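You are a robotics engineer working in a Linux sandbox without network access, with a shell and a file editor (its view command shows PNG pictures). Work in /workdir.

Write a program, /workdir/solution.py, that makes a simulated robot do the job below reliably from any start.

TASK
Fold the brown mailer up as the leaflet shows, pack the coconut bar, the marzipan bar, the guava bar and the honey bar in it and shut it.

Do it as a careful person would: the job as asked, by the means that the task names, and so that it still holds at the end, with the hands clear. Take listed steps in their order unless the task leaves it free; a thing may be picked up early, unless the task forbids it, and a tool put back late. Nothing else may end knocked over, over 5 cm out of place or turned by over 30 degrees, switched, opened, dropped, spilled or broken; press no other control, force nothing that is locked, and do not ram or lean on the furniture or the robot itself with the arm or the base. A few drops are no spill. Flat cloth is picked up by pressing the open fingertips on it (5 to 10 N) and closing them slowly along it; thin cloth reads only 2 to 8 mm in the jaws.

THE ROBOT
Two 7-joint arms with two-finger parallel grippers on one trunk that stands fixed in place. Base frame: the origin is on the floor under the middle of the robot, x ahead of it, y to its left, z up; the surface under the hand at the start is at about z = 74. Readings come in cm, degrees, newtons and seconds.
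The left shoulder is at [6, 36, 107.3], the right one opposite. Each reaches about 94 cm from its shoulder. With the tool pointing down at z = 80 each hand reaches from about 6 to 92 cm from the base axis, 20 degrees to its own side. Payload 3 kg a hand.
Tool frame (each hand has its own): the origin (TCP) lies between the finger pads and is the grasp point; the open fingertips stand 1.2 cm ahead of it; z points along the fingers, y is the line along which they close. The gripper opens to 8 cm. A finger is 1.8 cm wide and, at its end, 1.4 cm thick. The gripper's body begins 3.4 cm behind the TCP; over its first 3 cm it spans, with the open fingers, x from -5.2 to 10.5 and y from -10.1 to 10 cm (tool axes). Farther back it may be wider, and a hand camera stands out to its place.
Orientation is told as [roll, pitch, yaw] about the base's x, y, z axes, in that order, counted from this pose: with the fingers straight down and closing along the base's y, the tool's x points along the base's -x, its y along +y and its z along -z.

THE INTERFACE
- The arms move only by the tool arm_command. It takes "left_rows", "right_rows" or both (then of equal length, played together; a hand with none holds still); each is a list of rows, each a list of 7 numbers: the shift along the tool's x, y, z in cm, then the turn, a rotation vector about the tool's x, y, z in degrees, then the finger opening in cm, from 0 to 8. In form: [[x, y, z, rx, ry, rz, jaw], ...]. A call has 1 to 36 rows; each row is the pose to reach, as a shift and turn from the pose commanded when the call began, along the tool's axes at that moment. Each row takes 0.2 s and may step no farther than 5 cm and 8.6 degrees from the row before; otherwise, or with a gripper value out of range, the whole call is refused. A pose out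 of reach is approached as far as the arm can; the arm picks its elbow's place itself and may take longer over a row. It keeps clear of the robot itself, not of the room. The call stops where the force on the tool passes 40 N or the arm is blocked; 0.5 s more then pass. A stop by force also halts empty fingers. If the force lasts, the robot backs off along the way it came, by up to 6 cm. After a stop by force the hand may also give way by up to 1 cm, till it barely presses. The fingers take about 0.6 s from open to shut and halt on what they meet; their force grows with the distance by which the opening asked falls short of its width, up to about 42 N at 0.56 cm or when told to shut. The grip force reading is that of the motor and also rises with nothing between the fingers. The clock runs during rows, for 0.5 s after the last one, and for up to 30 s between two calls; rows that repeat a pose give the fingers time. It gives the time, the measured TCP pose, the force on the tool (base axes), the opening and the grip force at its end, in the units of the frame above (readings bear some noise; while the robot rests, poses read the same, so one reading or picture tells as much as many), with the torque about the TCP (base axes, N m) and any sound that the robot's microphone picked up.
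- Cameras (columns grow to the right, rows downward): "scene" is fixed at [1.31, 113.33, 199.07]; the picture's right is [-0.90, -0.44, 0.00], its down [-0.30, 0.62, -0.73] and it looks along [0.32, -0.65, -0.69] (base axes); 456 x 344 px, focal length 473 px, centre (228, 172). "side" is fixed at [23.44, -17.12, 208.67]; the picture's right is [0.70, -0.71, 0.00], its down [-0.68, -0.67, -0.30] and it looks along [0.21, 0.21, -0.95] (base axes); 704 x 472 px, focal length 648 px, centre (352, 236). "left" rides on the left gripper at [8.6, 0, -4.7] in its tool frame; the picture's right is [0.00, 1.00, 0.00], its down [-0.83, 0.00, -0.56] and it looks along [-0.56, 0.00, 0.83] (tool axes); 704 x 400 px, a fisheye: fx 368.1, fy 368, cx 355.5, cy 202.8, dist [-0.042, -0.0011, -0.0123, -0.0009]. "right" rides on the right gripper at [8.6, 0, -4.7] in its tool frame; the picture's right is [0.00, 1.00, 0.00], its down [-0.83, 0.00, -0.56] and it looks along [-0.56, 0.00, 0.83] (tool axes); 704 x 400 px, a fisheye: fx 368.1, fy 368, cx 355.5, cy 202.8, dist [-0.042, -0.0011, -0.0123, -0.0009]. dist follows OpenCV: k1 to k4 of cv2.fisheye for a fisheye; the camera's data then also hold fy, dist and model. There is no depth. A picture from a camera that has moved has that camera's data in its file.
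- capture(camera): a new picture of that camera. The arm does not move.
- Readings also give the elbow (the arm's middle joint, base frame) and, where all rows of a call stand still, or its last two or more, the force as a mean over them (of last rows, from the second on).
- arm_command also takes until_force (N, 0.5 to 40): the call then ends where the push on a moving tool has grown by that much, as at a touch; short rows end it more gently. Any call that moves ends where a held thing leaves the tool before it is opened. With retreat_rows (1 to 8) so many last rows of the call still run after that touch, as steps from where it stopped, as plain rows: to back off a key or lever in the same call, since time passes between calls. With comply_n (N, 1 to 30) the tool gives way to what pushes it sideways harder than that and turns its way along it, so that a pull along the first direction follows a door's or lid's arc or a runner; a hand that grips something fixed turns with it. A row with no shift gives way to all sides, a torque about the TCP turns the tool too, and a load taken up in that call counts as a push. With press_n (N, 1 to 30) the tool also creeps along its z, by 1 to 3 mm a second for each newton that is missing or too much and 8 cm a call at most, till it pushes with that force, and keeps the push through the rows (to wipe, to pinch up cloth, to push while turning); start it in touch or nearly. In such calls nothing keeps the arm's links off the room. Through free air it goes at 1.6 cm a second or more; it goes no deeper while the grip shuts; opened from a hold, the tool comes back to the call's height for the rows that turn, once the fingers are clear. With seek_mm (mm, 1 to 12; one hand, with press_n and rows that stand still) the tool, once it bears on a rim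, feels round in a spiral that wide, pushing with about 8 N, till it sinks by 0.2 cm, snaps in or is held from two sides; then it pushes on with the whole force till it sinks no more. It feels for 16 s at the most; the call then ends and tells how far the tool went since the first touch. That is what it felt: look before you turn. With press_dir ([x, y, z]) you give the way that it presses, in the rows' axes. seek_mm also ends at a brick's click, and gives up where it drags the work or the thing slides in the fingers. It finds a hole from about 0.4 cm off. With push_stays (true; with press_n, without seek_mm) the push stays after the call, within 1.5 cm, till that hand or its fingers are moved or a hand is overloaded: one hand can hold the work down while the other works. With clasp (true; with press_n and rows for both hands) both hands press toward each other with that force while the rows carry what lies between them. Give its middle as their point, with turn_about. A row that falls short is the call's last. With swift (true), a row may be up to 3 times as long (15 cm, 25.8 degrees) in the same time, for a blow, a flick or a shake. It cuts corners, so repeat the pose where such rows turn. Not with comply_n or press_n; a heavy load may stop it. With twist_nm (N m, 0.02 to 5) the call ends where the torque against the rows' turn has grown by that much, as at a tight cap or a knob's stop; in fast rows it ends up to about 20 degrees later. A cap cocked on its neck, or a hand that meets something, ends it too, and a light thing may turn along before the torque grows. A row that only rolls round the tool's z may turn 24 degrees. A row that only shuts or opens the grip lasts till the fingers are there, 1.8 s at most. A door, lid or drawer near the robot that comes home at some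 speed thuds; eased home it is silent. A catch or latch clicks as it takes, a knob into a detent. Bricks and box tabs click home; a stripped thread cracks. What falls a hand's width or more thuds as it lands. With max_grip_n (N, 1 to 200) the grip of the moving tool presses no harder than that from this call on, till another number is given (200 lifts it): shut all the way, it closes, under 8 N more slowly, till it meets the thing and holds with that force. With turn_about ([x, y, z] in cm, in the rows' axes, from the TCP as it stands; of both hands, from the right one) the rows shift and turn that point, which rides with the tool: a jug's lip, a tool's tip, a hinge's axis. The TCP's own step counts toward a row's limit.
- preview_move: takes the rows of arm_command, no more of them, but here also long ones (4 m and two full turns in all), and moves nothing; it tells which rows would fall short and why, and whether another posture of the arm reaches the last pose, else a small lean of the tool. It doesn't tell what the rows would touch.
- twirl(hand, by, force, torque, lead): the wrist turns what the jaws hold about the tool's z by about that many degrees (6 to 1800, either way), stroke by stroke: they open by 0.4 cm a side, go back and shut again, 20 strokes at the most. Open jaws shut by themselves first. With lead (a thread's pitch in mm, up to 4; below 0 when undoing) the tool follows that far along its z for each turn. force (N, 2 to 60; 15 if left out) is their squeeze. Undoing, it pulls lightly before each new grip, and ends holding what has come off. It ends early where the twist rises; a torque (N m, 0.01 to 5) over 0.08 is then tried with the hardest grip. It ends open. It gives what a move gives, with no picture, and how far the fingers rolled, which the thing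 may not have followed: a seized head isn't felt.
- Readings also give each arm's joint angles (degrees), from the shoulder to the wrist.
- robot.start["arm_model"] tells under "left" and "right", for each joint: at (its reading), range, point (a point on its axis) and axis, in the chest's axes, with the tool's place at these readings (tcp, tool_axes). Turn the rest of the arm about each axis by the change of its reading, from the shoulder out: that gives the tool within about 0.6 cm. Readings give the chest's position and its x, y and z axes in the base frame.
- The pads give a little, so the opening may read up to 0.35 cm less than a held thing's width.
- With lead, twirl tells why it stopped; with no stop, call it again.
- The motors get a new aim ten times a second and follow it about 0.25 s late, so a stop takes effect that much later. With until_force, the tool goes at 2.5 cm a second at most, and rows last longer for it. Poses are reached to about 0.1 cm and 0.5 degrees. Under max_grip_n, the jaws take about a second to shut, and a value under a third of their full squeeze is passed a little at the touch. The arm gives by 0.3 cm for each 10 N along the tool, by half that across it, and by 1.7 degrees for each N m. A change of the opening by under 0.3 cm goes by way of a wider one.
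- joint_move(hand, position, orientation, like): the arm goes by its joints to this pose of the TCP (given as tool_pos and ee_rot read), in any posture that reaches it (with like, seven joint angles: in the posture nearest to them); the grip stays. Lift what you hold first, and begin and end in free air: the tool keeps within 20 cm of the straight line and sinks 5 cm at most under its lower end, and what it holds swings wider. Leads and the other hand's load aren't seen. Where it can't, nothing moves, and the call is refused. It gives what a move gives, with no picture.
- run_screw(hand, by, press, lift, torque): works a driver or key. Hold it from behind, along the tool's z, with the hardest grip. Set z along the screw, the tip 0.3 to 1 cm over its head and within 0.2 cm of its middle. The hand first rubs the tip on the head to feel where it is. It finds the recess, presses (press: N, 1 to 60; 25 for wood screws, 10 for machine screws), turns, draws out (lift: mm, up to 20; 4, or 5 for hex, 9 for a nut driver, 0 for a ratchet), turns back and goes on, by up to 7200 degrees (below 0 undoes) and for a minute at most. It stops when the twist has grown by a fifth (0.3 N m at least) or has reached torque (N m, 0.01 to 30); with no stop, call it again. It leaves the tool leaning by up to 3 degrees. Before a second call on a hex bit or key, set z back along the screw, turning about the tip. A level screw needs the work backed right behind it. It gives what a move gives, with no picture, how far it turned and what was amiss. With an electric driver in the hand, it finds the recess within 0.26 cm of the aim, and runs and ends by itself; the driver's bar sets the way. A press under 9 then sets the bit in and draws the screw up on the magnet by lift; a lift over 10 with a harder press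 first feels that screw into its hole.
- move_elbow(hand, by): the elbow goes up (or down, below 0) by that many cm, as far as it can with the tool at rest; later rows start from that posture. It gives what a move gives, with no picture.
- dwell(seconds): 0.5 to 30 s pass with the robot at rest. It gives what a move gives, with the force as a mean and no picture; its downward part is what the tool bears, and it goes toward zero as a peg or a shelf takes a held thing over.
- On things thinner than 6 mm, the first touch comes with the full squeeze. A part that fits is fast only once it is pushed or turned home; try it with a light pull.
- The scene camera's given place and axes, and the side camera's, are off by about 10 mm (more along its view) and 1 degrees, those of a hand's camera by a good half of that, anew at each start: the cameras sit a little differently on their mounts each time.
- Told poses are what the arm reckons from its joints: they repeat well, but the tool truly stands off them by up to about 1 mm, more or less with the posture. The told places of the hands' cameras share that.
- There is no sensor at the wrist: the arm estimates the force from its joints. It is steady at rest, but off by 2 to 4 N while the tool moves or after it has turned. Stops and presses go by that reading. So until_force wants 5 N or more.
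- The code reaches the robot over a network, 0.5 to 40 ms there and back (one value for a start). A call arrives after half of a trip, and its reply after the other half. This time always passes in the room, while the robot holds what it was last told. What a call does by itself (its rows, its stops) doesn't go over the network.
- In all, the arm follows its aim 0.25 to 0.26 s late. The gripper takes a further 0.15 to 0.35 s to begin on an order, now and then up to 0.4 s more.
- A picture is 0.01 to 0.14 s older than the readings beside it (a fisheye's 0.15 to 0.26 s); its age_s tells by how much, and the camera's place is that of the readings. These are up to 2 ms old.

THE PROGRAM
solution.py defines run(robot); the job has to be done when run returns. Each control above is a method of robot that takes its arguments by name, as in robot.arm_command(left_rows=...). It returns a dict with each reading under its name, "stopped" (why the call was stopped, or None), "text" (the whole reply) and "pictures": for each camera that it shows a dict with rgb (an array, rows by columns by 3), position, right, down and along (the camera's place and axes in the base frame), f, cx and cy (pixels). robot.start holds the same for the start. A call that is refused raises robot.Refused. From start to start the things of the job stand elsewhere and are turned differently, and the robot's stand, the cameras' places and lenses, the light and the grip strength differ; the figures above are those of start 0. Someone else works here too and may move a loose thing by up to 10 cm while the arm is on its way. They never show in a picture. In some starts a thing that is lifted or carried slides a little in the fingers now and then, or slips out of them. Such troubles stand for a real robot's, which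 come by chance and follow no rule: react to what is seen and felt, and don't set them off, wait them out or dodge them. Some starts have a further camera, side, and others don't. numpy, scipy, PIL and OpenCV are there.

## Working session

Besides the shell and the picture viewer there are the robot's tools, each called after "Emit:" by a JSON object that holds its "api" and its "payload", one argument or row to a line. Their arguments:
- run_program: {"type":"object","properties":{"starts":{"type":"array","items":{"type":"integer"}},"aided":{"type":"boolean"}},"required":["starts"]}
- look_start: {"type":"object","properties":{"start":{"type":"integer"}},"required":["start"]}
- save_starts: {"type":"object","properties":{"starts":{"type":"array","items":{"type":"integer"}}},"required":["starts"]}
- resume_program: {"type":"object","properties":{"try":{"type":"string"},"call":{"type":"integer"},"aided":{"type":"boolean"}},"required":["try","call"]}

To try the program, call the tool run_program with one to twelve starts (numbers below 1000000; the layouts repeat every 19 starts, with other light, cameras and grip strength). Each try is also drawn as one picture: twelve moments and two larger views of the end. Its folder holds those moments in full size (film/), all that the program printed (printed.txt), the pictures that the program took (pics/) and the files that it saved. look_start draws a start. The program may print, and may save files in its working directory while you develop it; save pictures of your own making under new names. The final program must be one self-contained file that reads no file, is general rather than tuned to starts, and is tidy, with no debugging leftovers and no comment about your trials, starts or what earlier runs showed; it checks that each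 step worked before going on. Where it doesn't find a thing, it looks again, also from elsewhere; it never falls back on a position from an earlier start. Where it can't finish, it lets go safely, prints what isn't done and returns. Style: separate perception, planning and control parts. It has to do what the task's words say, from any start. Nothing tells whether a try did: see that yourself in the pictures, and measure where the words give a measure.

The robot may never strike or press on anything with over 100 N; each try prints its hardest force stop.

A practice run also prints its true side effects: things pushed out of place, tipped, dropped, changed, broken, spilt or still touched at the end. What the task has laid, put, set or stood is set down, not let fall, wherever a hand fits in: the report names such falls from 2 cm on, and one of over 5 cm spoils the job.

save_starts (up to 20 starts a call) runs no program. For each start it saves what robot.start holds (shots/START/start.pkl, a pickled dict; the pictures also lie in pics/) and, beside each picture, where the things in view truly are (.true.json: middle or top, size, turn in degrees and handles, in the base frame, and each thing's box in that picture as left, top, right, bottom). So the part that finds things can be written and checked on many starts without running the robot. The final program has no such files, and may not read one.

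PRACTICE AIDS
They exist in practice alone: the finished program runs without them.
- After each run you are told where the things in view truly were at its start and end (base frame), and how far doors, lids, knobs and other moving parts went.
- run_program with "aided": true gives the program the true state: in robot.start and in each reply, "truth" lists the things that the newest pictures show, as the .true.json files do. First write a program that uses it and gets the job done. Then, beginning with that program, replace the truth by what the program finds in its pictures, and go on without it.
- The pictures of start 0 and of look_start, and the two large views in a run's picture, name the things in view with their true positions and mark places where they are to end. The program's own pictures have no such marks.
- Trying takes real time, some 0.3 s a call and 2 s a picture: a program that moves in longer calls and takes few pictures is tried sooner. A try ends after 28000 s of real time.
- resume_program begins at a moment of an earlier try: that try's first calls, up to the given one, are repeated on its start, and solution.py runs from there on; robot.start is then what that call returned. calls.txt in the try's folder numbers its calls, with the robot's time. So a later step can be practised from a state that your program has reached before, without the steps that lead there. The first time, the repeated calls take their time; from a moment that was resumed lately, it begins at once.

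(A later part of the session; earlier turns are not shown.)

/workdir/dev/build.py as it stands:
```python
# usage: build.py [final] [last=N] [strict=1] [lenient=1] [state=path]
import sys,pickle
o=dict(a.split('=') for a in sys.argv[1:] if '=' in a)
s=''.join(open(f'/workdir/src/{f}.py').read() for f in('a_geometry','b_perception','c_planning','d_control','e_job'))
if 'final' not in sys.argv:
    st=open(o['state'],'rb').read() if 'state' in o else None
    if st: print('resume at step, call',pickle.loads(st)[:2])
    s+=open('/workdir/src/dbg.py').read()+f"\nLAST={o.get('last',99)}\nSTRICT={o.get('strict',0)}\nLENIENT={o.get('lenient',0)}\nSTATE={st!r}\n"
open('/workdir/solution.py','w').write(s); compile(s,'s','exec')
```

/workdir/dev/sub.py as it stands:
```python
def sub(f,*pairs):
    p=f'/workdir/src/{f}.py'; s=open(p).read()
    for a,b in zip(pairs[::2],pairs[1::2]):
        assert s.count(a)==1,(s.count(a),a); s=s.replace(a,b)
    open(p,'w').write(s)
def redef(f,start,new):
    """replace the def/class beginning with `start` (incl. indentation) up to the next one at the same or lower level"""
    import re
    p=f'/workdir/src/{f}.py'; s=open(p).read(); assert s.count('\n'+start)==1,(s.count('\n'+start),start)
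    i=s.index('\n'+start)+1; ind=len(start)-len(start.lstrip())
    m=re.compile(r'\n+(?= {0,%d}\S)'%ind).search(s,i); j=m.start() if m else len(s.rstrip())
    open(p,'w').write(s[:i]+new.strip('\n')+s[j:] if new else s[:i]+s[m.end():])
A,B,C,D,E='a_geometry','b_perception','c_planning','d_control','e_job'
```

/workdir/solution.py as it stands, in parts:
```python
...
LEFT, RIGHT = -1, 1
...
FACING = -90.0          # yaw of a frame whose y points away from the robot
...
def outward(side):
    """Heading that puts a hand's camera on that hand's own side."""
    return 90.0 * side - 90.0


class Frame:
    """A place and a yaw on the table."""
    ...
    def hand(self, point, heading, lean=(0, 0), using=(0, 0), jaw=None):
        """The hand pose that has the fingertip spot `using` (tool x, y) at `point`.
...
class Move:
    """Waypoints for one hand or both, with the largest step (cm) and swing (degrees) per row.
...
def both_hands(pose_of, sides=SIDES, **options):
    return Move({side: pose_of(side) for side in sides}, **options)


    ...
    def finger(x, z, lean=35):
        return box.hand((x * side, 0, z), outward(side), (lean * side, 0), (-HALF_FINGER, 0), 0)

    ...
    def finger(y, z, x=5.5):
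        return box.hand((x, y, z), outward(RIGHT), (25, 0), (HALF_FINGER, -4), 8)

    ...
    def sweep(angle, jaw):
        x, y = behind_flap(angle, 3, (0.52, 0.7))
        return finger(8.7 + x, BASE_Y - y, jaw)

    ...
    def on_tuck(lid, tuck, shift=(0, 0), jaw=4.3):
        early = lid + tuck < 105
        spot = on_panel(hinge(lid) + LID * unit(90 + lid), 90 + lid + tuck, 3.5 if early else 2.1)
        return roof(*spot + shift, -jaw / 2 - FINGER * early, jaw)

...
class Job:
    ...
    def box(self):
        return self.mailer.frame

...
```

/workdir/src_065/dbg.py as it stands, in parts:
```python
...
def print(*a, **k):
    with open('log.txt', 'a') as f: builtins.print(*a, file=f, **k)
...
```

```bash
cd /workdir && sed -n 341,700p src/c_planning.py
```

```text
    def press(y, z, x=10.15):
        return box.hand((x * side, y, z), 45 * side - 90, (12 * side, 0), jaw=0)

    def on_back_ear(wall_angle, above=0):
        y, z = on_panel((BASE_Y, HALF_CARD), wall_angle, 3.28, -3.85)
        return press(y - 1.53, z + above)

    beside = box.hand((16 * side, -2, 11), 45 * side - 90, jaw=0)
    return Hold([Move({side: [beside, on_back_ear(start, 1.5)]}, settle=True),
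                 Move({side: map(on_back_ear, np.linspace(start, 86, 4))}, step=0.4, wait=1),
                 Move({side: [press(0, 3.4), press(0, 3.35, 9.6)]}, step=0.2, wait=1)],
                [Move({side: [press(0, 7), beside]}, step=2, settle=True)])


def inner_finger(box, side, x, z, jaw, face=FINGER):
    """The hand over a side wall, placed by the inner finger's back, or with `face` 0 by its pad."""
    return box.hand((x * side, -1, z), -90, (0, -5), (0, side * (jaw / 2 + face)), jaw)


def astride(box, side, jaw, z):
    return inner_finger(box, side, 9.53 - jaw / 2, z, jaw, 0)


def squeeze(box, side, *stages):
    """Close in on the inner wall by stages of (jaw, height), with the outer pad staying at the outer wall."""
    return [Move({side: inner_finger(box, side, 10.1 - jaw, z, jaw, 0)}, step=0.3, wait=2) for jaw, z in stages]


def roll_side(box, side, curled):
    """Push the side flap upright and roll it over the ears; one that is already `curled` is stroked inward."""
    finger = partial(inner_finger, box, side)

    def push(angle):
        return finger(*on_panel((BASE_X, HALF_CARD - 1), angle, 10.4), 0)

    def bend(angle):
        x, z = on_panel((9.5, 5.1), angle, 4.3)
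        return finger(x, z, 9.3 - x)

    if curled:
        over = [Move({side: [finger(17, 11, 4.1), finger(16, 5.7, 4.1)]}, settle=True),
                Move({side: [finger(5.2, 5.7, 4.1), bend(178)]}, step=0.6, wait=1)]
    else:
        over = [Move({side: [finger(21.5, 11, 0), finger(21.2, 1.2, 0)]}, settle=True),
                Move({side: [push(angle) for angle in (12, 18, 27, *range(35, 86, 10), 93)]}, step=1),
                Move({side: [bend(angle) for angle in (*range(105, 166, 15), 178)]}, step=0.5, wait=1)]
    return over + squeeze(box, side, (3.6, 4.25), (3.2, 3.3), (2.6, 2.5), (2.2, 2.45), (1.8, 2.45), (1.45, 2.5))


def seat_tab(box, side, pinch):
    """Pinch the rolled wall's foot to a width that brings it over the slot, and press it home with the palm."""
    return [*squeeze(box, side, (2.3, 2), (2.3, 1.1), (1.8, 1.1), (1.35, 1.1)),
            Move({side: astride(box, side, 1, 1.15)._replace(jaw=pinch)}, wait=4),
            Move({side: astride(box, side, 1, 1.15)}, wait=3),
            Move({side: astride(box, side, 1, 0.15)}, step=0.2, wait=1)]


def leave_side(box, side):
    return [Move({side: astride(box, side, 3, 0.6)}, wait=2),
            Move({side: [astride(box, side, 3, 7), box.hand((22 * side, -5, 12), -90)]}, settle=True)]


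# Bars ------------------------------------------------------------------------

GRIP_Z = 0.8            # the fingertips' height over a held bar's underside
CARRY_Z = 3.6


def footprint(bar, box):
    """A bar's least and greatest x and y in the mailer's frame."""
    corners = box.local(bar.frame.world(bar.size * list(itertools.product((-0.5, 0.5), (-0.5, 0.5), [0]))))
    return corners[:, :2].min(axis=0), corners[:, :2].max(axis=0)


def is_inside(bar, box):
    return (np.abs(box.local(bar.frame.origin)[:2]) < (BASE_X - 0.3, BASE_Y)).all()


def is_stowed(bar, box):
    """Whether a bar in the box leaves room for the wings and the tuck flap."""
    low, high = footprint(bar, box)
    return max(-low[0], high[0]) < 7.7 and low[1] > -4.7


def is_hemmed_in(bar, mailer):
    """Whether a hand that takes this bar would brush the raised mailer."""
    return mailer.folds["back"] > 45 and abs(mailer.frame.local(bar.frame.origin)[0]) < 24


def is_in_the_way(xy, box, table):
    """Whether a bar here would meet the sliding mailer or the working hands."""
    route = [box] + slide_route(box, table)
    swept = np.concatenate([Mailer(pivot_between(start, end, share).moved(0, -PIVOT)).rims()[0][:, :2]
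                            for start, end in zip(route, route[1:]) for share in np.linspace(0.1, 1, 15)])
    return abs(table.local((*xy, 0))[0]) < WORK_ROOM or np.linalg.norm(swept - xy, axis=1).min() < 5


def parking_place(bar, others, box, table):
    """The nearest free place for a bar, on its own side of the mailer."""
    side = side_of(bar, box, table)
    first = max(8, 40 - table.xy[0])
    places = [table.moved(side * x, first + y) for x in (33, 39, 45, 51) for y in range(0, 21, 4)]
    for place in sorted(places, key=lambda place: np.linalg.norm(place.xy - bar.frame.xy)):
        if (all(np.linalg.norm(place.xy - other.frame.xy) > 9 for other in others)
                and not is_in_the_way(place.xy, box, table)):
            return place
    raise Trouble("there is no free place to put a bar aside")


def side_of(bar, box, table):
    return RIGHT if table.local(bar.frame.origin)[0] > table.local(box.moved(0, PIVOT).origin)[0] else LEFT


def over_bar(bar, side, z, jaw):
    handy = FACING + 45 * side - 90
    return bar.frame.hand((0, 0, z), handy + wrap(bar.frame.yaw - handy, 180) - bar.frame.yaw, jaw=jaw)


def make_way(bar, side):
    """Where the other hand waits while this one works on the bar."""
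    return Frame(45, side * max(side * bar.frame.xy[1] + 35, 24), FACING).hand((0, 0, 22), -45 * side - 90, jaw=8)


def reach_bar(bar, side, pose):
    """Come down over a bar, feeling for anything that stands in the hand's way."""
    return [Move({side: [raised(pose), over_bar(bar, side, 16, 8)], -side: make_way(bar, side)}, settle=True),
            Move({side: over_bar(bar, side, 5.5, 8)}, step=0.5, settle=True, until_force=10)]


def open_spot(bar, mailer):
    """Where to drag a bar that the hand cannot get at, in the mailer's frame."""
    x, y, _ = mailer.frame.local(bar.frame.origin)
    if is_hemmed_in(bar, mailer):
        return 27 * np.sign(x), y
    return mailer.frame.local(bar.frame.origin + (6 if bar.frame.xy[0] < 56 else -6, 0, 0))[:2]


def drag_bar(bar, box, goal, side, pose):
    """Slide a bar that the fingers cannot get round to `goal`, by pressing on its top."""
    start, end = bar.frame.xy, box.moved(*goal).xy
    ahead, aside = np.abs(start - box.xy)
    stance = (outward(side), (12 * side, 0)) if aside > 17 and ahead < 14 else (-90, (0, -8))

    def press(spot, z=4.5):
        return Frame(*spot, box.yaw if is_inside(bar, box) else FACING).hand((0, 0, z), *stance, jaw=0)

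    return [Move({side: [raised(pose), press(start, 14), press(start)], -side: make_way(bar, side)}, settle=True),
            Move({side: [press(start)] * 12 + [press(end)]}, step=0.7, settle=True, press_n=6),
            Move({side: press(end, 13)}, settle=True)]


def straddle_bar(bar, side):
    over = partial(over_bar, bar, side)
    jaw = bar.size[1] + 1.6
    return [Move({side: [over(6, None), over(5.5, jaw)]}, settle=True),
            Move({side: over(GRIP_Z, jaw)}, step=0.5, until_force=10)]


def lift_bar(bar, side):
    return [Move({side: over_bar(bar, side, GRIP_Z, 0)}, wait=3, max_grip_n=BAR_GRIP_N),
            Move({side: over_bar(bar, side, CARRY_Z, 0)}, step=1.5, carry=True)]


def park_bar(bar, place, side):
    def over(z, jaw=0):
        return place.hand((0, 0, z), -90, jaw=jaw)

    return [Move({side: over(CARRY_Z)}, step=2.5, settle=True, carry=True),
            Move({side: over(GRIP_Z + 0.05)}, step=0.8, wait=1, carry=True),
            Move({side: over(GRIP_Z + 0.05, bar.size[1] + 1.6)}, wait=2),
            Move({side: [over(5.5, None), over(10, 8)]}, settle=True, max_grip_n=FULL_GRIP_N)]


def lower_bar(pose, side):
    return Move({side: at_height(pose, GRIP_Z)._replace(jaw=None)}, step=0.5, until_force=8)


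def free_slot(packed, box, side):
    """Where the next bar goes: the x of a free place on the floor, else on the others, and its height."""
    spans = [[corner[0] for corner in footprint(bar, box)] for bar in packed]
    for x in (side * OUTER_SLOT, side * INNER_SLOT, -side * OUTER_SLOT, -side * INNER_SLOT):
        room = 3.2 if abs(x) == OUTER_SLOT else 1.5
        if all(high < x - room or low > x + room for low, high in spans):
            return x, 0
    middles = np.mean(spans, axis=1)
    bare = [x for x in middles if (np.abs(middles - x) < 2).sum() == 1] or [-INNER_SLOT * 2 * np.sign(middles[0])]
    return np.clip(min(bare, key=abs), -2 * INNER_SLOT, 2 * INNER_SLOT), BAR[2]


def pack_bar(bar, box, slot, height, side):
    """Set a bar in the box, across it, `slot` cm from the middle and `height` over the floor.

    Next to a side wall the hand leans inward to keep its finger off the wall; in the
    middle it stays just high enough for its fingers to clear the neighbouring bars.
    """
    outer = abs(slot) == OUTER_SLOT
    inward = -np.sign(slot) * outer
    low = max(1.6 if outer else 2.15, height + 1.3)

    def over(z, shift=0, jaw=0):
        return box.hand((slot + inward * shift, SLOT_Y, z), -90, (13 * inward, 0), jaw=jaw)

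    def beside(x, z):
        return box.hand((x * side, -1.5, z), -90)

    jaw, clear = bar.size[1] + 0.6, 7.3
    return [Move({side: [beside(23, CARRY_Z), beside(14.5, CARRY_Z), beside(13, clear), over(clear, 1.1)]},
                 step=2.5, settle=True, carry=True),
            Move({side: [over(low + 1.4, 1.1), over(low + 0.7), over(low)]}, step=0.8, wait=1, carry=True),
            Move({side: over(low, jaw=jaw)}, wait=3),
            Move({side: [over(low + 1.6, 0.5, jaw), over(clear, 1.1, jaw)]}, step=1.2)]


# Lid -------------------------------------------------------------------------

def leaning_hold(mailer, side):
    """Pinch the front wall near its end, leaning outward to leave room for the other hand."""
    box = mailer.frame
    pinch = partial(wall_pinch, box, side, 7 * side, lean=18)
    way = [box.hand((22 * side, -9, 12), outward(side), (18 * side, 0), jaw=3),
           pinch(-9, 7.5, 3), pinch(-5.4, 7, 3), pinch(-5.4, 2.6, 3)]
    return Hold([Move({side: way[:3]}, settle=True),
                 Move({side: way[3]}, step=1.5),
                 Move({side: pinch(z=2.6)}, wait=3),
                 Move({side: pinch(z=2.4)}, step=0.2)],
                [Move({side: pinch(z=2.5, jaw=3)}, wait=2),
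                 Move({side: way[::-1]}, step=2.5, settle=True)])


def frontal_hold(mailer, side):
    """Pinch the front wall nearer its middle, coming in under a wing that is already folded."""
    box = mailer.frame

    def pinch(y, z, lean, jaw=3.5, x=4):
        return box.hand((x * side, y, z), outward(side), (0, -lean), jaw=jaw)

    way = [pinch(-14, 12, 10, x=18), pinch(-10, 6.3, 18), pinch(-5.6, 6.3, 18), pinch(-5.4, 4, 12),
           pinch(-5.3, 2.7, 5)]
    return Hold([Move({side: way[:3]}, settle=True),
                 Move({side: way[3:]}, step=1.5),
                 Move({side: pinch(-5.3, 2.7, 5, 0)}, wait=3),
                 Move({side: pinch(-5.3, 2.4, 5, 0)}, step=0.2)],
                [Move({side: way[-1]}, wait=2),
                 Move({side: way[::-1]}, step=2.5, settle=True)])


def crease_tuck(box):
    """Pull the tuck flap of the upright lid forward and down with the far finger."""
    def finger(y, z, x=5.5):
        return box.hand((x, y, z), outward(RIGHT), (25, 0), (HALF_FINGER, -4), 8)

    def pull(angle):
        return finger(*on_panel((3.4, 14.6), 90 + angle, 3.5))

    return [Move({RIGHT: [box.hand((24, -2, 22), outward(RIGHT), jaw=8), finger(9, 21.5), finger(9, 18.2)]},
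                 settle=True),
            Move({RIGHT: [pull(angle) for angle in (*range(0, 91, 15), 108)]}, step=0.7, wait=1),
            Move({RIGHT: [pull(70), pull(30), finger(5, 20), finger(8, 20, 20)]}, step=2, settle=True)]


def crease_wing(mailer, side):
    """Sweep a wing round to the lid's inside and pinch the two together."""
    back, lid = mailer.folds["back"], mailer.folds["lid"]
    box = mailer.frame.moved(0, np.clip((WALL * unit(back) + 5.5 * unit(back + lid))[0], 0.3, 1.2))

    def finger(x, y, jaw, z=10.5):
        return box.hand((x * side, y, z), outward(side), (55 * side, 0), (0, side * (jaw + FINGER) / 2), jaw)

    def sweep(angle, jaw):
        x, y = behind_flap(angle, 3, (0.52, 0.7))
        return finger(8.7 + x, BASE_Y - y, jaw)

    return [Move({side: [finger(20, 7.2, 0, 14), finger(12.2, 7.2, 0)]}, settle=True),
            Move({side: [sweep(angle, 0) for angle in range(0, 61, 15)] + [sweep(60, jaw) for jaw in range(1, 6)]},
                 step=0.8, wait=1),
            Move({side: [sweep(angle, 5) for angle in range(75, 136, 15)] + [finger(6.5, 3, 2.6), finger(6.5, 4.3, 0)]},
                 step=0.6, wait=3),
            Move({side: finger(6.5, 0.2, 8)}, wait=4),
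            Move({side: [finger(13, 0.2, 8, 13), finger(20, -2, 8, 17)]}, settle=True)]


def shut_lid(mailer):
    """The left hand folds lid and tuck over together and steers the tuck behind the front wall.

    The right hand backs the box up from behind while the tuck is bent furthest.
    """
    box, start = mailer.frame, mailer.folds["lid"]

    def hinge(lid):
        return np.interp(lid, [10, 35], [5.3, 5.6]), HALF_CARD + WALL

    def roof(y, z, using, jaw, lean=15):
        return box.hand((-2, y, z), outward(LEFT), (-6, -lean), (0, using), jaw)

    def on_tuck(lid, tuck, shift=(0, 0), jaw=4.3):
        early = lid + tuck < 105
        spot = on_panel(hinge(lid) + LID * unit(90 + lid), 90 + lid + tuck, 3.5 if early else 2.1)
        return roof(*spot + shift, -jaw / 2 - FINGER * early, jaw)

    def on_lid(lid, jaw=8, lean=2, depth=0):
        return roof(*on_panel(hinge(lid), 90 + lid, 5.5, HALF_CARD - depth), jaw / 2, jaw, lean)

    def backing(x, y, z):
        return box.hand((x, y, z), 90, (0, 34), (-HALF_FINGER, 0), 8)

    tipping = ((0, 40), (3, 52), (7, 65), (12, 78), (20, 86), (35, 73), (50, 60))
    if start > 15:
        tipping = (min(start, 50), 60), (50, 60)
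    behind = 2.2 * (start <= 15)
    tucking = ((51, 72), (52, 85), (54, 98), (56, 110), (62, 110), (68, 108), (74, 106))
    return [Move({RIGHT: [box.hand((28, 0, 14), outward(RIGHT), jaw=8), backing(26, 9, 8)],
                  LEFT: [box.hand((-20, 0, 23), outward(LEFT), jaw=4.3), on_tuck(*tipping[0], (behind, 4))]}, settle=True),
            Move({LEFT: on_tuck(*tipping[0], (behind, 0))}, step=2),
            Move({LEFT: [on_tuck(*angles) for angles in tipping]}, step=0.6, wait=1),
            Move({RIGHT: [backing(16, 9, 4.2), backing(1.5, 8, 4.2)]}, settle=True),
            Move({RIGHT: backing(1.5, 5.7, 4.2)}, step=0.5),
            Move({LEFT: [on_tuck(*angles) for angles in tucking]}, step=0.5, wait=1),
            Move({LEFT: on_lid(74, 5.2, 11)}, step=0.2, swing=2, wait=2),
            Move({RIGHT: [backing(1.5, 9, 6), backing(24, 9.5, 10), box.hand((28, 0, 14), outward(RIGHT))]}),
            Move({LEFT: [on_lid(75, 5.2), on_lid(75)]}, swing=3, wait=2),
            Move({LEFT: [on_lid(83), on_lid(90)]}, step=0.2, wait=1),
            Move({LEFT: on_lid(90, depth=-8)}, settle=True)]


def press_lid(box):
    """Press the lid's front edge home with both fingertips."""
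    def press(z):
        return box.hand((0, -3.4, z), -90, jaw=8)

    return [Move({LEFT: press(10)}, settle=True),
            Move({LEFT: press(4.6)}, step=0.3, wait=2, until_force=18),
            Move({LEFT: press(12)}, settle=True)]
```

```bash
cd /workdir && cat src/d_control.py src/e_job.py
```

```text
# ----------------------------------------------------------------------------
# Control
# ----------------------------------------------------------------------------

FINGERS_DOWN = np.diag([-1.0, 1, -1])
ROWS_PER_CALL = 36
MOST_JOLTS = 2
LEAST_SPIN = {LEFT: -180.0, RIGHT: -125.0}
POSTURE = [0.0, 0.0, 20.0, 140.0, 0.0, 50.0]


def lean_and_spin(rot, side):
    """Split a hand's orientation, with the spin counted within that wrist's range."""
    axis = np.cross(rot[:, 2], [0, 0, 1])
    size = np.linalg.norm(axis)
    lean = axis / max(size, 1e-9) * np.degrees(np.arctan2(size, -rot[2, 2]))
    x = turn(*lean).T @ rot[:, 0]
    spin = np.degrees(np.arctan2(-x[1], -x[0]))
    return vec(lean[0], lean[1], (spin - LEAST_SPIN[side]) % 360 + LEAST_SPIN[side])


def pose_numbers(pose, side):
    return np.r_[pose.pos, lean_and_spin(pose.rot, side), pose.jaw]


def numbers_pose(n):
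    return Pose(n[:3], turn(n[3], n[4], 0) @ turn(0, 0, n[5]) @ FINGERS_DOWN, n[6])


def command_row(start, pose):
    shift = start.rot.T @ (pose.pos - start.pos)
    rotvec = Rotation.from_matrix(start.rot.T @ pose.rot).as_rotvec(degrees=True)
    return [float(value) for value in (*shift, *rotvec, np.clip(pose.jaw, 0, 8))]


class Arms:
    """Plays planned moves and keeps track of what each hand was last told."""

    def __init__(self, robot):
        self.robot = robot
        self.reading = robot.start
        self.aim = {side: self.pose(side) for side in SIDES}
        self.heard_click = False

    def width(self, side):
        return float(self.reading[HAND[side] + "_gripper_width"])

    def force(self, side):
        return vec(*self.reading[HAND[side] + "_force"])

    def pose(self, side):
        rot = Rotation.from_euler("xyz", self.reading[HAND[side] + "_ee_rot"], degrees=True)
        return Pose(vec(*self.reading[HAND[side] + "_tool_pos"]),
                    rot.as_matrix() @ FINGERS_DOWN, self.width(side))

    def do(self, *moves):
        """Play moves in turn; False if a touch ended a guarded one, or a slip a carrying one."""
        for move in moves:
            if not self._play(move):
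                return False
            if move.settle:
                self._adopt(move.paths)
        return True

    def straighten(self, *sides):
        """Rows let the elbows drift; bring them back, with the hands in free air."""
        for side in sides:
            place, angles, joints = ([float(value) for value in self.reading[f"{HAND[side]}_{name}"]]
                                     for name in ("tool_pos", "ee_rot", "joint angles"))
            if abs(joints[2] - POSTURE[2]) < 15 and joints[5] > 0:
                continue
            try:
                self.reading = self.robot.joint_move(hand=HAND[side], position=place, orientation=angles,
                                                     like=POSTURE + joints[6:])
            except self.robot.Refused:
                continue
            self._adopt([side])

    def _adopt(self, sides):
        for side in sides:
            self.aim[side] = self.pose(side)._replace(jaw=self.aim[side].jaw)

    def _rows(self, move):
        """Cut a move's legs into rows; the hands pass their waypoints together."""
        now = {side: pose_numbers(self.aim[side], side) for side in move.paths}
        rows = {side: [] for side in move.paths}
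        for leg in range(max(map(len, move.paths.values()))):
            goal = {}
            for side, path in move.paths.items():
                pose = path[min(leg, len(path) - 1)]
                jaw = now[side][6] if pose.jaw is None else pose.jaw
                goal[side] = pose_numbers(pose._replace(jaw=jaw), side)
            changes = np.array([goal[side] - now[side] for side in goal])
            count = int(np.ceil(max(1, np.linalg.norm(changes[:, :3], axis=1).max() / move.step,
                                    np.linalg.norm(changes[:, 3:6], axis=1).max() / move.swing)))
            for side in goal:
                rows[side] += map(numbers_pose, np.linspace(now[side], goal[side], count + 1)[1:])
            now = goal
        wait = max(move.wait, 2 * move.settle)
        return {side: poses + poses[-1:] * wait for side, poses in rows.items()}

    def _play(self, move):
        rows, options, jolts = self._rows(move), move.options, 0
        while any(rows.values()):
            sent = {side: poses[:ROWS_PER_CALL] for side, poses in rows.items()}
            before = dict(self.aim)
            self.reading = self.robot.arm_command(**options, **{
                HAND[side] + "_rows": [command_row(before[side], pose) for pose in poses]
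                for side, poses in sent.items()})
            self.aim.update({side: poses[-1] for side, poses in sent.items()})
            text, stopped = self.reading["text"], self.reading["stopped"]
            self.heard_click |= "click" in text
            if stopped:
                self._adopt(SIDES)
                slipped = "left the tool" in stopped
                if move.carry if slipped else "until_force" in options:
                    return False
                jolts += not slipped
                if jolts > (0 if move.settle or move.carry else MOST_JOLTS):
                    raise Trouble("the arm was stopped: " + stopped)
                # Card that snags on a finger or springs off it ends the call and relaxes
                # both hands, so the idle hand is sent back to its aim with the other rows.
                row = re.search(r"stopped in row (\d+)", text)
                done = int(row.group(1)) if row else ROWS_PER_CALL
                rest = {side: poses[done:] or poses[-1:] for side, poses in rows.items()}
                rows = self._rows(Move({**before, **rest}))
                continue
            for side, poses in sent.items():
                if re.search(HAND[side] + r" hand[^\n]*short by", text):
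                    self._adopt([side])
                    last = len(rows[side]) <= ROWS_PER_CALL
                    if last and np.linalg.norm(self.aim[side].pos - poses[-1].pos) > 1.0:
                        raise Trouble(f"the {HAND[side]} hand could not reach its place")
            rows = {side: poses[ROWS_PER_CALL:] for side, poses in rows.items()}
        return True


# ----------------------------------------------------------------------------
# The job
# ----------------------------------------------------------------------------

ATTEMPTS = 6
MOST_STROKES = 20
GOOD_MATCH = 0.55
FLAT_GRIP = 0.36
TAB_PINCHES = (0.69, 0.69, 0.95, 0.4, 0.85, 0.69)
SURVEY_SHIFTS = ((0, 0), (8, -9), (-8, 6))


def require(condition, otherwise):
    if not condition:
        raise Trouble(otherwise)


class Job:
    """Runs the steps in order. Each step checks its result and can be done over."""

    def __init__(self, robot):
        self.robot = robot
        self.arms = Arms(robot)
        self.cameras = {side: Camera() for side in SIDES}
        self.table = None
        self.mailer = None
        self.bars = {}
        self.releases = {}

    @property
    def box(self):
        return self.mailer.frame

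    def steps(self):
        return [
            ("find the mailer and the bars", self.survey),
            ("make room on the table", self.make_room),
            ("crease the front wall", self.crease_front),
            ("crease the back wall", self.crease_back),
            ("raise the back wall", self.raise_back),
            *[(f"{what} on the {HAND[side]}", partial(step, side)) for side in (RIGHT, LEFT)
              for what, step in (("fold the ears", self.fold_ears), ("raise the flap", self.raise_side))],
            *[(f"lock the {HAND[side]} wall", partial(self.lock_side, side)) for side in (RIGHT, LEFT)],
            *[(f"pack the {name} bar", partial(self.pack, name)) for name in BAR_TINTS],
            ("fold the tuck flap", self.crease_tuck),
            *[(f"fold the {HAND[side]} wing", partial(self.crease_wing, side)) for side in (RIGHT, LEFT)],
            ("shut the lid", self.shut)]

    def run(self):
        steps = self.steps()
        for index, (title, step) in enumerate(steps):
            if not self.attempt(title, step):
                print("Not done:", "; ".join(title for title, _ in steps[index:]))
                return
        print("Done: the four bars are in the shut mailer.")

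    def attempt(self, title, step):
        for _ in range(ATTEMPTS):
            try:
                step()
                return True
            except (Trouble, ValueError, self.robot.Refused) as trouble:
                print(f"Could not {title}: {trouble}")
                self.back_off()
        return False

    # Hands ---------------------------------------------------------------------

    def back_off(self):
        """Set down what is carried, let go of everything and take both hands clear."""
        self.releases.clear()
        for side in SIDES:
            if self.arms.aim[side].jaw == 0 and self.arms.width(side) > BAR[2] - 0.4:
                self.try_moves([lower_bar(self.arms.pose(side), side)])
        self.try_moves(back_off({side: self.arms.pose(side) for side in SIDES}))

    def try_moves(self, moves):
        for move in moves:
            try:
                self.arms.do(move)
            except (Trouble, self.robot.Refused) as trouble:
                print("Could not back off all the way:", trouble)

    def approach(self, plan):
        """Play a plan's first move, and plan anew till the mailer is still where it was."""
        for _ in range(ATTEMPTS):
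            before = self.box
            self.arms.do(plan()[0])
            mailer, match = fit_mailer(self.views(), self.mailer)
            if match > GOOD_MATCH and mailer.frame.near(before, 0.6, 2.5):
                break
            self.inspect()
            if self.box.near(before, 0.6, 2.5):
                self.arms.do(plan()[0])
                break
        for move in plan()[1:]:
            self.arms.do(move)

    def hold(self, kind, side):
        """Have this hand, and only this one, hold the mailer."""
        if side not in self.releases:
            if self.releases:
                self.arms.do(*kind(self.mailer, side).take)
            else:
                self.approach(lambda: kind(self.mailer, side).take)
            self.releases[side] = kind(self.mailer, side).release
        self.release(-side)
        if kind is deep_hold and self.arms.width(side) > FLAT_GRIP:
            self.arms.do(*seat_pinch(self.box, side))
        if kind is not ear_hold:
            require(0.1 < self.arms.width(side) < 0.6, "the front wall is not flat between the fingers")
        self.mailer = self.mailer.folded({"front": 89})

    def release(self, *sides):
        for side in sides:
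            self.arms.do(*self.releases.pop(side, ()))

    def hold_at_work_place(self, side, kind=deep_hold):
        goal = work_place(self.table, self.mailer)
        self.hold(kind, side)
        if not self.box.near(goal, 2, 5):
            self.arms.do(tow(self.box, goal, side, self.arms.aim[side]))
            self.update(self.mailer.placed(goal))
            self.releases[side] = kind(self.mailer, side).release
            self.inspect()

    # Eyes ----------------------------------------------------------------------

    def views(self, sides=SIDES):
        return [View(self.robot.capture(camera=HAND[side])["pictures"][HAND[side]], self.cameras[side],
                     self.arms.width(side), self.arms.pose(-side)) for side in sides]

    def update(self, mailer):
        """Take the mailer's new place and shape over; the bars in it have gone along."""
        for name, bar in self.bars.items():
            if is_inside(bar, self.box):
                self.bars[name] = bar._replace(frame=mailer.frame.moved(*self.box.offset(bar.frame)))
        self.mailer = mailer

    def inspect(self, expected=(), from_above=False):
        """Measure the mailer with the free hands' cameras; `expected` gives creases just worked on."""
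        expected = dict(expected)
        guess = self.mailer.folded(expected)
        free = [side for side in SIDES if side not in self.releases]
        view = view_from_above if from_above or guess.folds["back"] < 45 else view_from_front
        front_is_held = self.releases or guess.folds["inner", RIGHT] > 80
        changed = list(expected) if front_is_held else ["front", *expected]
        for far_view in [None] if self.releases else [None, *survey_moves((0, 0))]:
            if far_view:
                self.arms.do(far_view)
                guess = search_mailer(self.views(), guess.placed(Frame(50, 0, self.box.yaw)), (20, 30), 60)
            self.arms.do(view(guess.frame, free))
            self.arms.straighten(*free)
            mailer, match = track_mailer(self.views(free), guess, changed)
            if match > GOOD_MATCH:
                return self.update(mailer)
        raise Trouble("the mailer does not look as it should")

    def confirm(self, name, usual, least):
        self.inspect({name: usual})
        require(self.mailer.folds[name] > least, "the fold did not stay")

    def look_for_bars(self, names):
        missing = list(names)
        for move in itertools.chain(corner_views(), *map(survey_moves, SURVEY_SHIFTS)):
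            if missing:
                self.arms.do(move)
                missing = self.note_bars(self.views(), missing)
        require(not missing, "not in sight: the bar of " + " and of ".join(missing))

    def note_bars(self, views, names, box=None):
        """Remember where the views show these bars; returns the names of those not shown."""
        found = {name: find_bar(views, name, box) for name in names}
        self.bars.update({name: bar for name, bar in found.items() if bar})
        return [name for name, bar in found.items() if not bar]

    def look_into_box(self, name, side):
        """Find a bar in the box or next to it, where it may lie aslant or partly hidden."""
        self.approach(lambda: [view_into(self.box, side, self.arms.aim[side])])
        self.look_for_bars(self.note_bars(self.views([side]), [name], self.box))

    # Steps ---------------------------------------------------------------------

    def survey(self):
        for shift in SURVEY_SHIFTS:
            views = []
            for move in survey_moves(shift):
                self.arms.do(move)
                views += self.views()
            mailer = search_mailer(views[-2:], Mailer(Frame(54, -6, 0)), (26, 34), 180)
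            mailer, match = fit_mailer(views, mailer, calibrate=True)
            if match > 0.75:
                break
        require(match > 0.75, "the flat mailer is not in sight")
        self.arms.do(view_from_above(mailer.frame, SIDES))
        views += self.views()
        self.mailer, _ = fit_mailer(views, mailer, calibrate=True)
        self.table = find_table(views)
        require(self.table, "the table's edge is not in sight")
        self.look_for_bars(self.note_bars(views, BAR_TINTS))

    def pick(self, name):
        """Pick a bar up, checking its place from just above it; returns the hand that has it."""
        for _ in range(ATTEMPTS):
            bar = self.bars[name]
            side = side_of(bar, self.box, self.table)
            if not is_hemmed_in(bar, self.mailer) and self.arms.do(*reach_bar(bar, side, self.arms.aim[side])):
                if self.note_bars(self.views([side]), [name]):
                    self.look_for_bars([name])
                    continue
                if not self.bars[name].frame.near(bar.frame, 1.5, 360):
                    continue
                bar = self.bars[name]
                if self.arms.do(*straddle_bar(bar, side)):
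                    lifted = self.arms.do(*lift_bar(bar, side))
                    require(lifted and abs(self.arms.width(side) - bar.size[1]) < 0.6,
                            "the bar is not between the fingers")
                    return side
            require(not is_inside(bar, self.box), "the bar lies on the mailer's base")
            self.drag(name, side, open_spot(bar, self.mailer))
        raise Trouble("the hand cannot get at the bar")

    def drag(self, name, side, goal):
        bar = self.bars[name]
        self.arms.do(*drag_bar(bar, self.box, goal, side, self.arms.aim[side]))
        self.bars[name] = bar._replace(frame=Frame(*self.box.moved(*goal).xy, bar.frame.yaw))

    def put_aside(self, name):
        if not is_in_the_way(self.bars[name].frame.xy, self.box, self.table):
            return
        side = self.pick(name)
        others = [bar for other, bar in self.bars.items() if other != name]
        place = parking_place(self.bars[name], others, self.box, self.table)
        require(self.arms.do(*park_bar(self.bars[name], place, side)), "the bar slipped from the fingers")
        self.look_for_bars(self.note_bars(self.views([side]), [name]))
        require(self.bars[name].frame.near(place, 2, 360), "the bar does not lie where it was put")

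    def make_room(self):
        for name in sorted(self.bars, key=lambda name: -abs(self.bars[name].frame.xy[1])):
            require(self.attempt(f"put the {name} bar aside", partial(self.put_aside, name)), "a bar is in the way")

    def slide_to_edge(self):
        self.inspect()
        for _ in range(MOST_STROKES):
            if is_at_edge(self.box, self.table):
                return
            self.approach(lambda: slide_stroke(self.box, self.table))
            self.mailer = self.mailer.placed(next_stop(self.box, self.table))
            self.inspect()
        raise Trouble("the mailer does not slide to the table's edge")

    def crease_front(self):
        self.slide_to_edge()
        self.approach(lambda: crease_front(self.box))
        self.confirm("front", 50, 25)

    def crease_back(self):
        self.hold_at_work_place(LEFT)
        self.arms.do(*crease_back(self.box))
        self.release(LEFT)
        self.confirm("back", 25, 15)

    def raise_back(self):
        self.approach(lambda: raise_back(self.box))
        self.confirm("back", 65, 50)

    def fold_ears(self, side):
        self.hold_at_work_place(-side)
        self.arms.do(*fold_ears(self.box, side))
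        ears = ("front ear", side), ("back ear", side)
        self.inspect(dict.fromkeys(ears, 85), from_above=True)
        require(all(self.mailer.folds[ear] > 55 for ear in ears), "an ear did not stay folded")

    def raise_side(self, side):
        self.hold_at_work_place(-side)
        self.arms.do(*raise_side(self.box, side))
        self.confirm(("outer", side), 25, 14)

    def lock_side(self, side):
        wall = [(name, side) for name in ("front ear", "back ear", "outer", "top", "inner")]
        curled = self.mailer.folds["inner", side] > 45
        self.arms.heard_click &= curled
        if not self.arms.heard_click:
            self.inspect({("outer", side): 80} if curled else {})
            if side == RIGHT:
                self.hold(deep_hold, RIGHT)
            self.hold(ear_hold if side == RIGHT else deep_hold, -side)
            self.inspect({"front": 87, "back": 87})
            require(min(self.mailer.folds["front"], self.mailer.folds["back"]) > 76, "a wall slipped from the hold")
            self.arms.do(*roll_side(self.box, side, curled))
            self.mailer = self.mailer.folded(dict.fromkeys(wall, 70))
            for pinch in TAB_PINCHES:
                self.arms.do(*seat_tab(self.box, side, pinch))
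                if self.arms.heard_click:
                    break
            self.arms.do(*leave_side(self.box, side))
        require(self.arms.heard_click, "the tab did not click home")
        self.mailer = self.mailer.folded(dict.fromkeys(wall, 89.5))

    def pack(self, name):
        self.release(*SIDES)
        self.inspect()
        packed = [bar for other, bar in self.bars.items() if other != name and is_inside(bar, self.box)]
        side = side_of(self.bars[name], self.box, self.table)
        slot, height = free_slot(packed, self.box, side)
        if not is_inside(self.bars[name], self.box):
            side = self.pick(name)
            if not self.arms.do(*pack_bar(self.bars[name], self.box, slot, height, side)):
                print(f"The {name} bar slipped from the fingers.")
        self.look_into_box(name, side)
        require(is_inside(self.bars[name], self.box), "the bar is not in the box")
        astray = abs(self.box.offset(self.bars[name].frame)[0] - slot) > 0.6 + height
        if astray or not is_stowed(self.bars[name], self.box):
            self.drag(name, side, (slot, SLOT_Y))
            self.look_into_box(name, side)
        require(is_stowed(self.bars[name], self.box), "the bar lies in the lid's way")

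    def crease_tuck(self):
        self.inspect()
        self.hold_at_work_place(LEFT, leaning_hold)
        reach, pull, leave = crease_tuck(self.box)
        self.arms.do(reach, pull)
        bent = self.arms.force(RIGHT)
        self.arms.do(leave)
        require(np.linalg.norm(bent - self.arms.force(RIGHT)) > 5, "the finger did not feel the flap bend")
        self.mailer = self.mailer.folded({"tuck": 48})
        self.inspect()

    def crease_wing(self, side):
        self.release(side)
        self.hold(leaning_hold if side == RIGHT else frontal_hold, -side)
        moves = crease_wing(self.mailer, side)
        self.arms.do(*moves[:3])
        pinched = FLAT_GRIP < self.arms.width(side) < 1.2
        self.arms.do(*moves[3:])
        require(pinched, "the wing was not pinched to the lid")
        self.confirm(("wing", side), 95, 75)

    def shut(self):
        self.release(*SIDES)
        self.inspect({"lid": self.mailer.folds["lid"]})
        if self.mailer.folds["lid"] < 68:
            self.approach(lambda: shut_lid(self.mailer))
            self.mailer = self.mailer.folded({"tuck": 90})
            self.confirm("lid", 87, 68)
        over, press, away = press_lid(self.box)
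        home = self.arms.do(over, press)
        self.arms.do(away)
        require(home, "the lid does not go all the way down")
        self.confirm("lid", 90, 82)


def run(robot):
    Job(robot).run()
```

```bash
cd /workdir && awk 'length>116 {print FILENAME": "FNR": "length": "$0}' src/[a-e]_*.py; python3 -m pyflakes solution.py 2>&1 | head; python3 - <<'E'
import ast,re
s=open('/workdir/solution.py').read()
t=ast.parse(s)
names=set()
for n in ast.walk(t):
    if isinstance(n,(ast.FunctionDef,ast.ClassDef)): names.add(n.name)
for n in t.body:
    if isinstance(n,ast.Assign):
        for x in ast.walk(n):
            if isinstance(x,ast.Name) and isinstance(x.ctx,ast.Store): names.add(x.id)
for n in sorted(names):
    if len(re.findall(r'\b'+n+r'\b',s))<2: print('unused',n)
E
cat src/dbg.py; ls runs/067_start104 | head -30
```

```text
src/c_planning.py: 69: 117:     return [both_hands(lambda side: Frame(x, 0, FACING).hand((36 * side, 0, 28), -90, (0, lean), jaw=8), settle=True)
src/c_planning.py: 616: 120:             Move({side: [sweep(angle, 5) for angle in range(75, 136, 15)] + [finger(6.5, 3, 2.6), finger(6.5, 4.3, 0)]},
src/c_planning.py: 652: 123:                   LEFT: [box.hand((-20, 0, 23), outward(LEFT), jaw=4.3), on_tuck(*tipping[0], (behind, 4))]}, settle=True),
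python3.13: No module named pyflakes


# ---- development only ----
import builtins, pickle, os, sys, traceback, time
def print(*a, **k):
    with open('log.txt', 'a') as f: builtins.print(*a, file=f, **k)
np.set_printoptions(precision=1, suppress=True, linewidth=200)
LONG = {'front wall': 'front', 'back wall': 'back', 'lid': 'lid', 'tuck flap': 'tuck'}
for s_ in SIDES:
    for a_, b_ in (('front ear', 'front ear'), ('back ear', 'back ear'), ('outer wall', 'outer'), ('wall top', 'top'), ('inner wall', 'inner'), ('lid wing', 'wing')):
        LONG[HAND[s_] + ' ' + a_] = (b_, s_)
def short(n): return n[0].upper() if isinstance(n, str) else HAND[n[1]][0] + ''.join(w[0] for w in n[0].split())
def fmt(a): return '[' + ','.join(f'{x:.1f}' for x in a) + ']'
class Spy:
    def __init__(s, robot):
        s.r = robot; s.start = robot.start; s.Refused = robot.Refused; s.n = 0; s.T = {}; s.age = {}; s.see(robot.start)
    def see(s, r):
        for t in r.get('truth') or []: s.T[t['name']] = t; s.age[t['name']] = s.n
        return r
    def capture(s, **k): s.n += 1; return s.see(s.r.capture(**k))
    def __getattr__(s, name):
        def call(**k):
            s.n += 1; r = s.see(getattr(s.r, name)(**k))
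            odd = [l.split(' (the readings')[0].split('; the commanded')[0][:130] for l in r['text'].split('\n') if not l.startswith(('clock', 'left_', 'right_', 'chest', 'left joints', 'right joints')) and 'stops so far' not in l and 'mean' not in l]
            if odd: print('  !!', s.n, odd)
            return r
        return call
    def frame(s):
        m = s.T.get('brown mailer')
        if not m: return None
        d = [wrap(np.degrees(np.arctan2(t['axis'][1], t['axis'][0])) - m['yaw'], 90) for n, t in s.T.items() if 'axis' in t and abs(t['axis'][2]) < .03 and 'ear' not in n and 'wing' not in n and s.age[n] == s.age['brown mailer']]
        return Frame(*m['centre'][:2], m['yaw'] + np.mean(d + [0]))
    def folds(s): return {LONG[n[13:]]: t['now'] for n, t in s.T.items() if 'now' in t}
def rel(a, b): return fmt([*a.local(b.origin)[:2], wrap(b.yaw - a.yaw)])
class Stop(Exception): pass
def run(robot):
    global require, track_mailer
    spy = Spy(robot); job = Job(spy); arms = job.arms; first = 0
    if STATE:
        first, spy.n, d, aim = pickle.loads(STATE); arms.aim = {s: Pose(*p) for s, p in aim.items()}
        job.table = Frame(*d['table']); job.mailer = Mailer(Frame(*d['box']), d['folds'])
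        job.bars = {n: Bar(Frame(*f), z, 0) for n, (f, z) in d['bars'].items()}
        for s, (m, g) in d['cams'].items(): job.cameras[s].mount, job.cameras[s].grey = m, g
        job.releases = {s: [Move({h: [Pose(*p) for p in ps] for h, ps in m['paths'].items()}, m['step'], m['swing'], m['wait'], m['settle'], **m['options']) for m in ms] for s, ms in d['rel'].items()}
    f3 = lambda f: (*f.xy, f.yaw)
    def save(i):
        if job.table: pickle.dump((i, spy.n, dict(table=f3(job.table), box=f3(job.box), folds=job.mailer.folds, bars={n: (f3(b.frame), b.size) for n, b in job.bars.items()}, cams={s: (c.mount, c.grey) for s, c in job.cameras.items()},
            rel={s: [{**vars(m), 'paths': {h: list(map(tuple, ps)) for h, ps in m.paths.items()}} for m in ms] for s, ms in job.releases.items()}), {s: tuple(p) for s, p in arms.aim.items()}), open(f'state{i}.pkl', 'wb'))
    do0 = arms.do; last = {}
    def do(*moves):
        for i, m in enumerate(moves):
            try: ok = do0(m)
            finally:
                if job.mailer:
                    F = spy.frame(); fo = spy.folds(); ch = ' '.join(f'{short(k)}={v:.0f}' for k, v in fo.items() if abs(v - last.get(k, 0)) > 1.5); last.update({k: v for k, v in fo.items() if abs(v - last.get(k, 0)) > 1.5})
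                    print(f'    .{spy.n}/{i}', *[f"{HAND[s][0]}{np.round(arms.force(s) @ job.box.axes).astype(int).tolist()}j{arms.width(s):.2f}".replace(' ', '') for s in SIDES], rel(job.box, F) if F else '', f"z{spy.T['brown mailer']['centre'][2] - 74.1:.1f}".replace('z0.0', '').replace('z-0.0', '') if F else '', ch)
            if not ok: return False
        return True
    arms.do = do
    tm0 = track_mailer
    def track_mailer(views, mailer, changed):
        t = time.process_time(); M, q = tm0(views, mailer, changed); F = spy.frame(); fo = spy.folds()
        pickle.dump(([({**v.picture, 'rgb': cv2.imencode('.png', v.picture['rgb'])[1]}, v.camera.mount, v.camera.grey, np.packbits(v.usable)) for v in views], f3(mailer.frame), mailer.folds, changed, F and f3(F), fo), open(f'look{spy.n:03d}.pkl', 'wb'))
        print(f'  look {spy.n} q={q:.2f} {time.process_time()-t:.0f}s moved', rel(mailer.frame, M.frame), 'err ' + rel(F, M.frame) if F else '', *[f'{short(k)}={v:.0f}' + (f'({fo[k]:.0f})' if k in fo else '') for k, v in M.folds.items() if k in changed or abs(v - fo.get(k, mailer.folds[k])) > 5])
        return M, q
    if LENIENT:
        def require(c, o):
            if not c: print('  FAILED CHECK', o)
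    try:
        for i, (title, step) in list(enumerate(job.steps()))[first:LAST + 1]:
            save(i); print(f'== {i} {title} call {spy.n} t={arms.reading["clock"]:.0f}')
            if STRICT and 'room' not in title and 'pack' not in title: step()
            elif not job.attempt(title, step): print('GAVE UP'); break
            if i == 0: print('  table', fmt(f3(job.table)), 'box', fmt(f3(job.box)))
            if 'pack' in title and spy.frame(): print('  bars', *[n[0] + fmt([*spy.frame().local(t['centre']), wrap(t['yaw'] - spy.frame().yaw - 90, 180)]) for n, t in spy.T.items() if n[:-4] in job.bars and is_inside(job.bars[n[:-4]], job.box)], 'seen', fmt([*job.box.local(job.bars[title.split()[2]].frame.origin)[:2], 10 * job.bars[title.split()[2]].misfit]))
        else: save(i + 1); print('== end call', spy.n, 't', arms.reading['clock'])
    except Exception as e:
        print('TROUBLE ' + str(e)[:90] if isinstance(e, Trouble) else ''.join(l for l in traceback.format_exc().splitlines(1) if '^^' not in l)[-600:]); spy.capture(camera='left'); spy.capture(camera='right')
    print('  folds', *[f'{short(k)}={v:.0f}' for k, v in spy.folds().items() if abs(v) > 1.5])
calls.txt
film
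film.png
log.txt
look050.pkl
look061.pkl
look073.pkl
look085.pkl
look097.pkl
look105.pkl
look118.pkl
look124.pkl
look134.pkl
look145.pkl
look155.pkl
look165.pkl
look181.pkl
look191.pkl
look193.pkl
look201.pkl
look221.pkl
look227.pkl
look252.pkl
look270.pkl
look288.pkl
look306.pkl
look324.pkl
look335.pkl
look342.pkl
look357.pkl
```

```bash
cd /workdir && cp -r src src_067 && python3 - <<'E'
exec(open('dev/sub.py').read())
sub(C,'''    return [both_hands(lambda side: Frame(x, 0, FACING).hand((36 * side, 0, 28), -90, (0, lean), jaw=8), settle=True)
            for x, lean in ((44, 15), (56, 0))]''','''    return [both_hands(lambda side: Frame(x, 0, FACING).hand((36 * side, 0, 28), -90, (0, lean), jaw=8),
                       settle=True) for x, lean in ((44, 15), (56, 0))]''',
'''            Move({side: [sweep(angle, 0) for angle in range(0, 61, 15)] + [sweep(60, jaw) for jaw in range(1, 6)]},
                 step=0.8, wait=1),
            Move({side: [sweep(angle, 5) for angle in range(75, 136, 15)] + [finger(6.5, 3, 2.6), finger(6.5, 4.3, 0)]},
                 step=0.6, wait=3),''','''            Move({side: [sweep(angle, 0) for angle in range(0, 61, 15)]
                  + [sweep(60, jaw) for jaw in range(1, 6)]}, step=0.8, wait=1),
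            Move({side: [sweep(angle, 5) for angle in range(75, 136, 15)]
                  + [finger(6.5, 3, 2.6), finger(6.5, 4.3, 0)]}, step=0.6, wait=3),''',
'''                  LEFT: [box.hand((-20, 0, 23), outward(LEFT), jaw=4.3), on_tuck(*tipping[0], (behind, 4))]}, settle=True),''',
'''                  LEFT: [box.hand((-20, 0, 23), outward(LEFT), jaw=4.3), on_tuck(*tipping[0], (behind, 4))]},
                 settle=True),''')
E
python3 dev/build.py final; awk 'length>116' solution.py; tail -5 solution.py
```

```text
        self.confirm("lid", 90, 82)


def run(robot):
    Job(robot).run()
```

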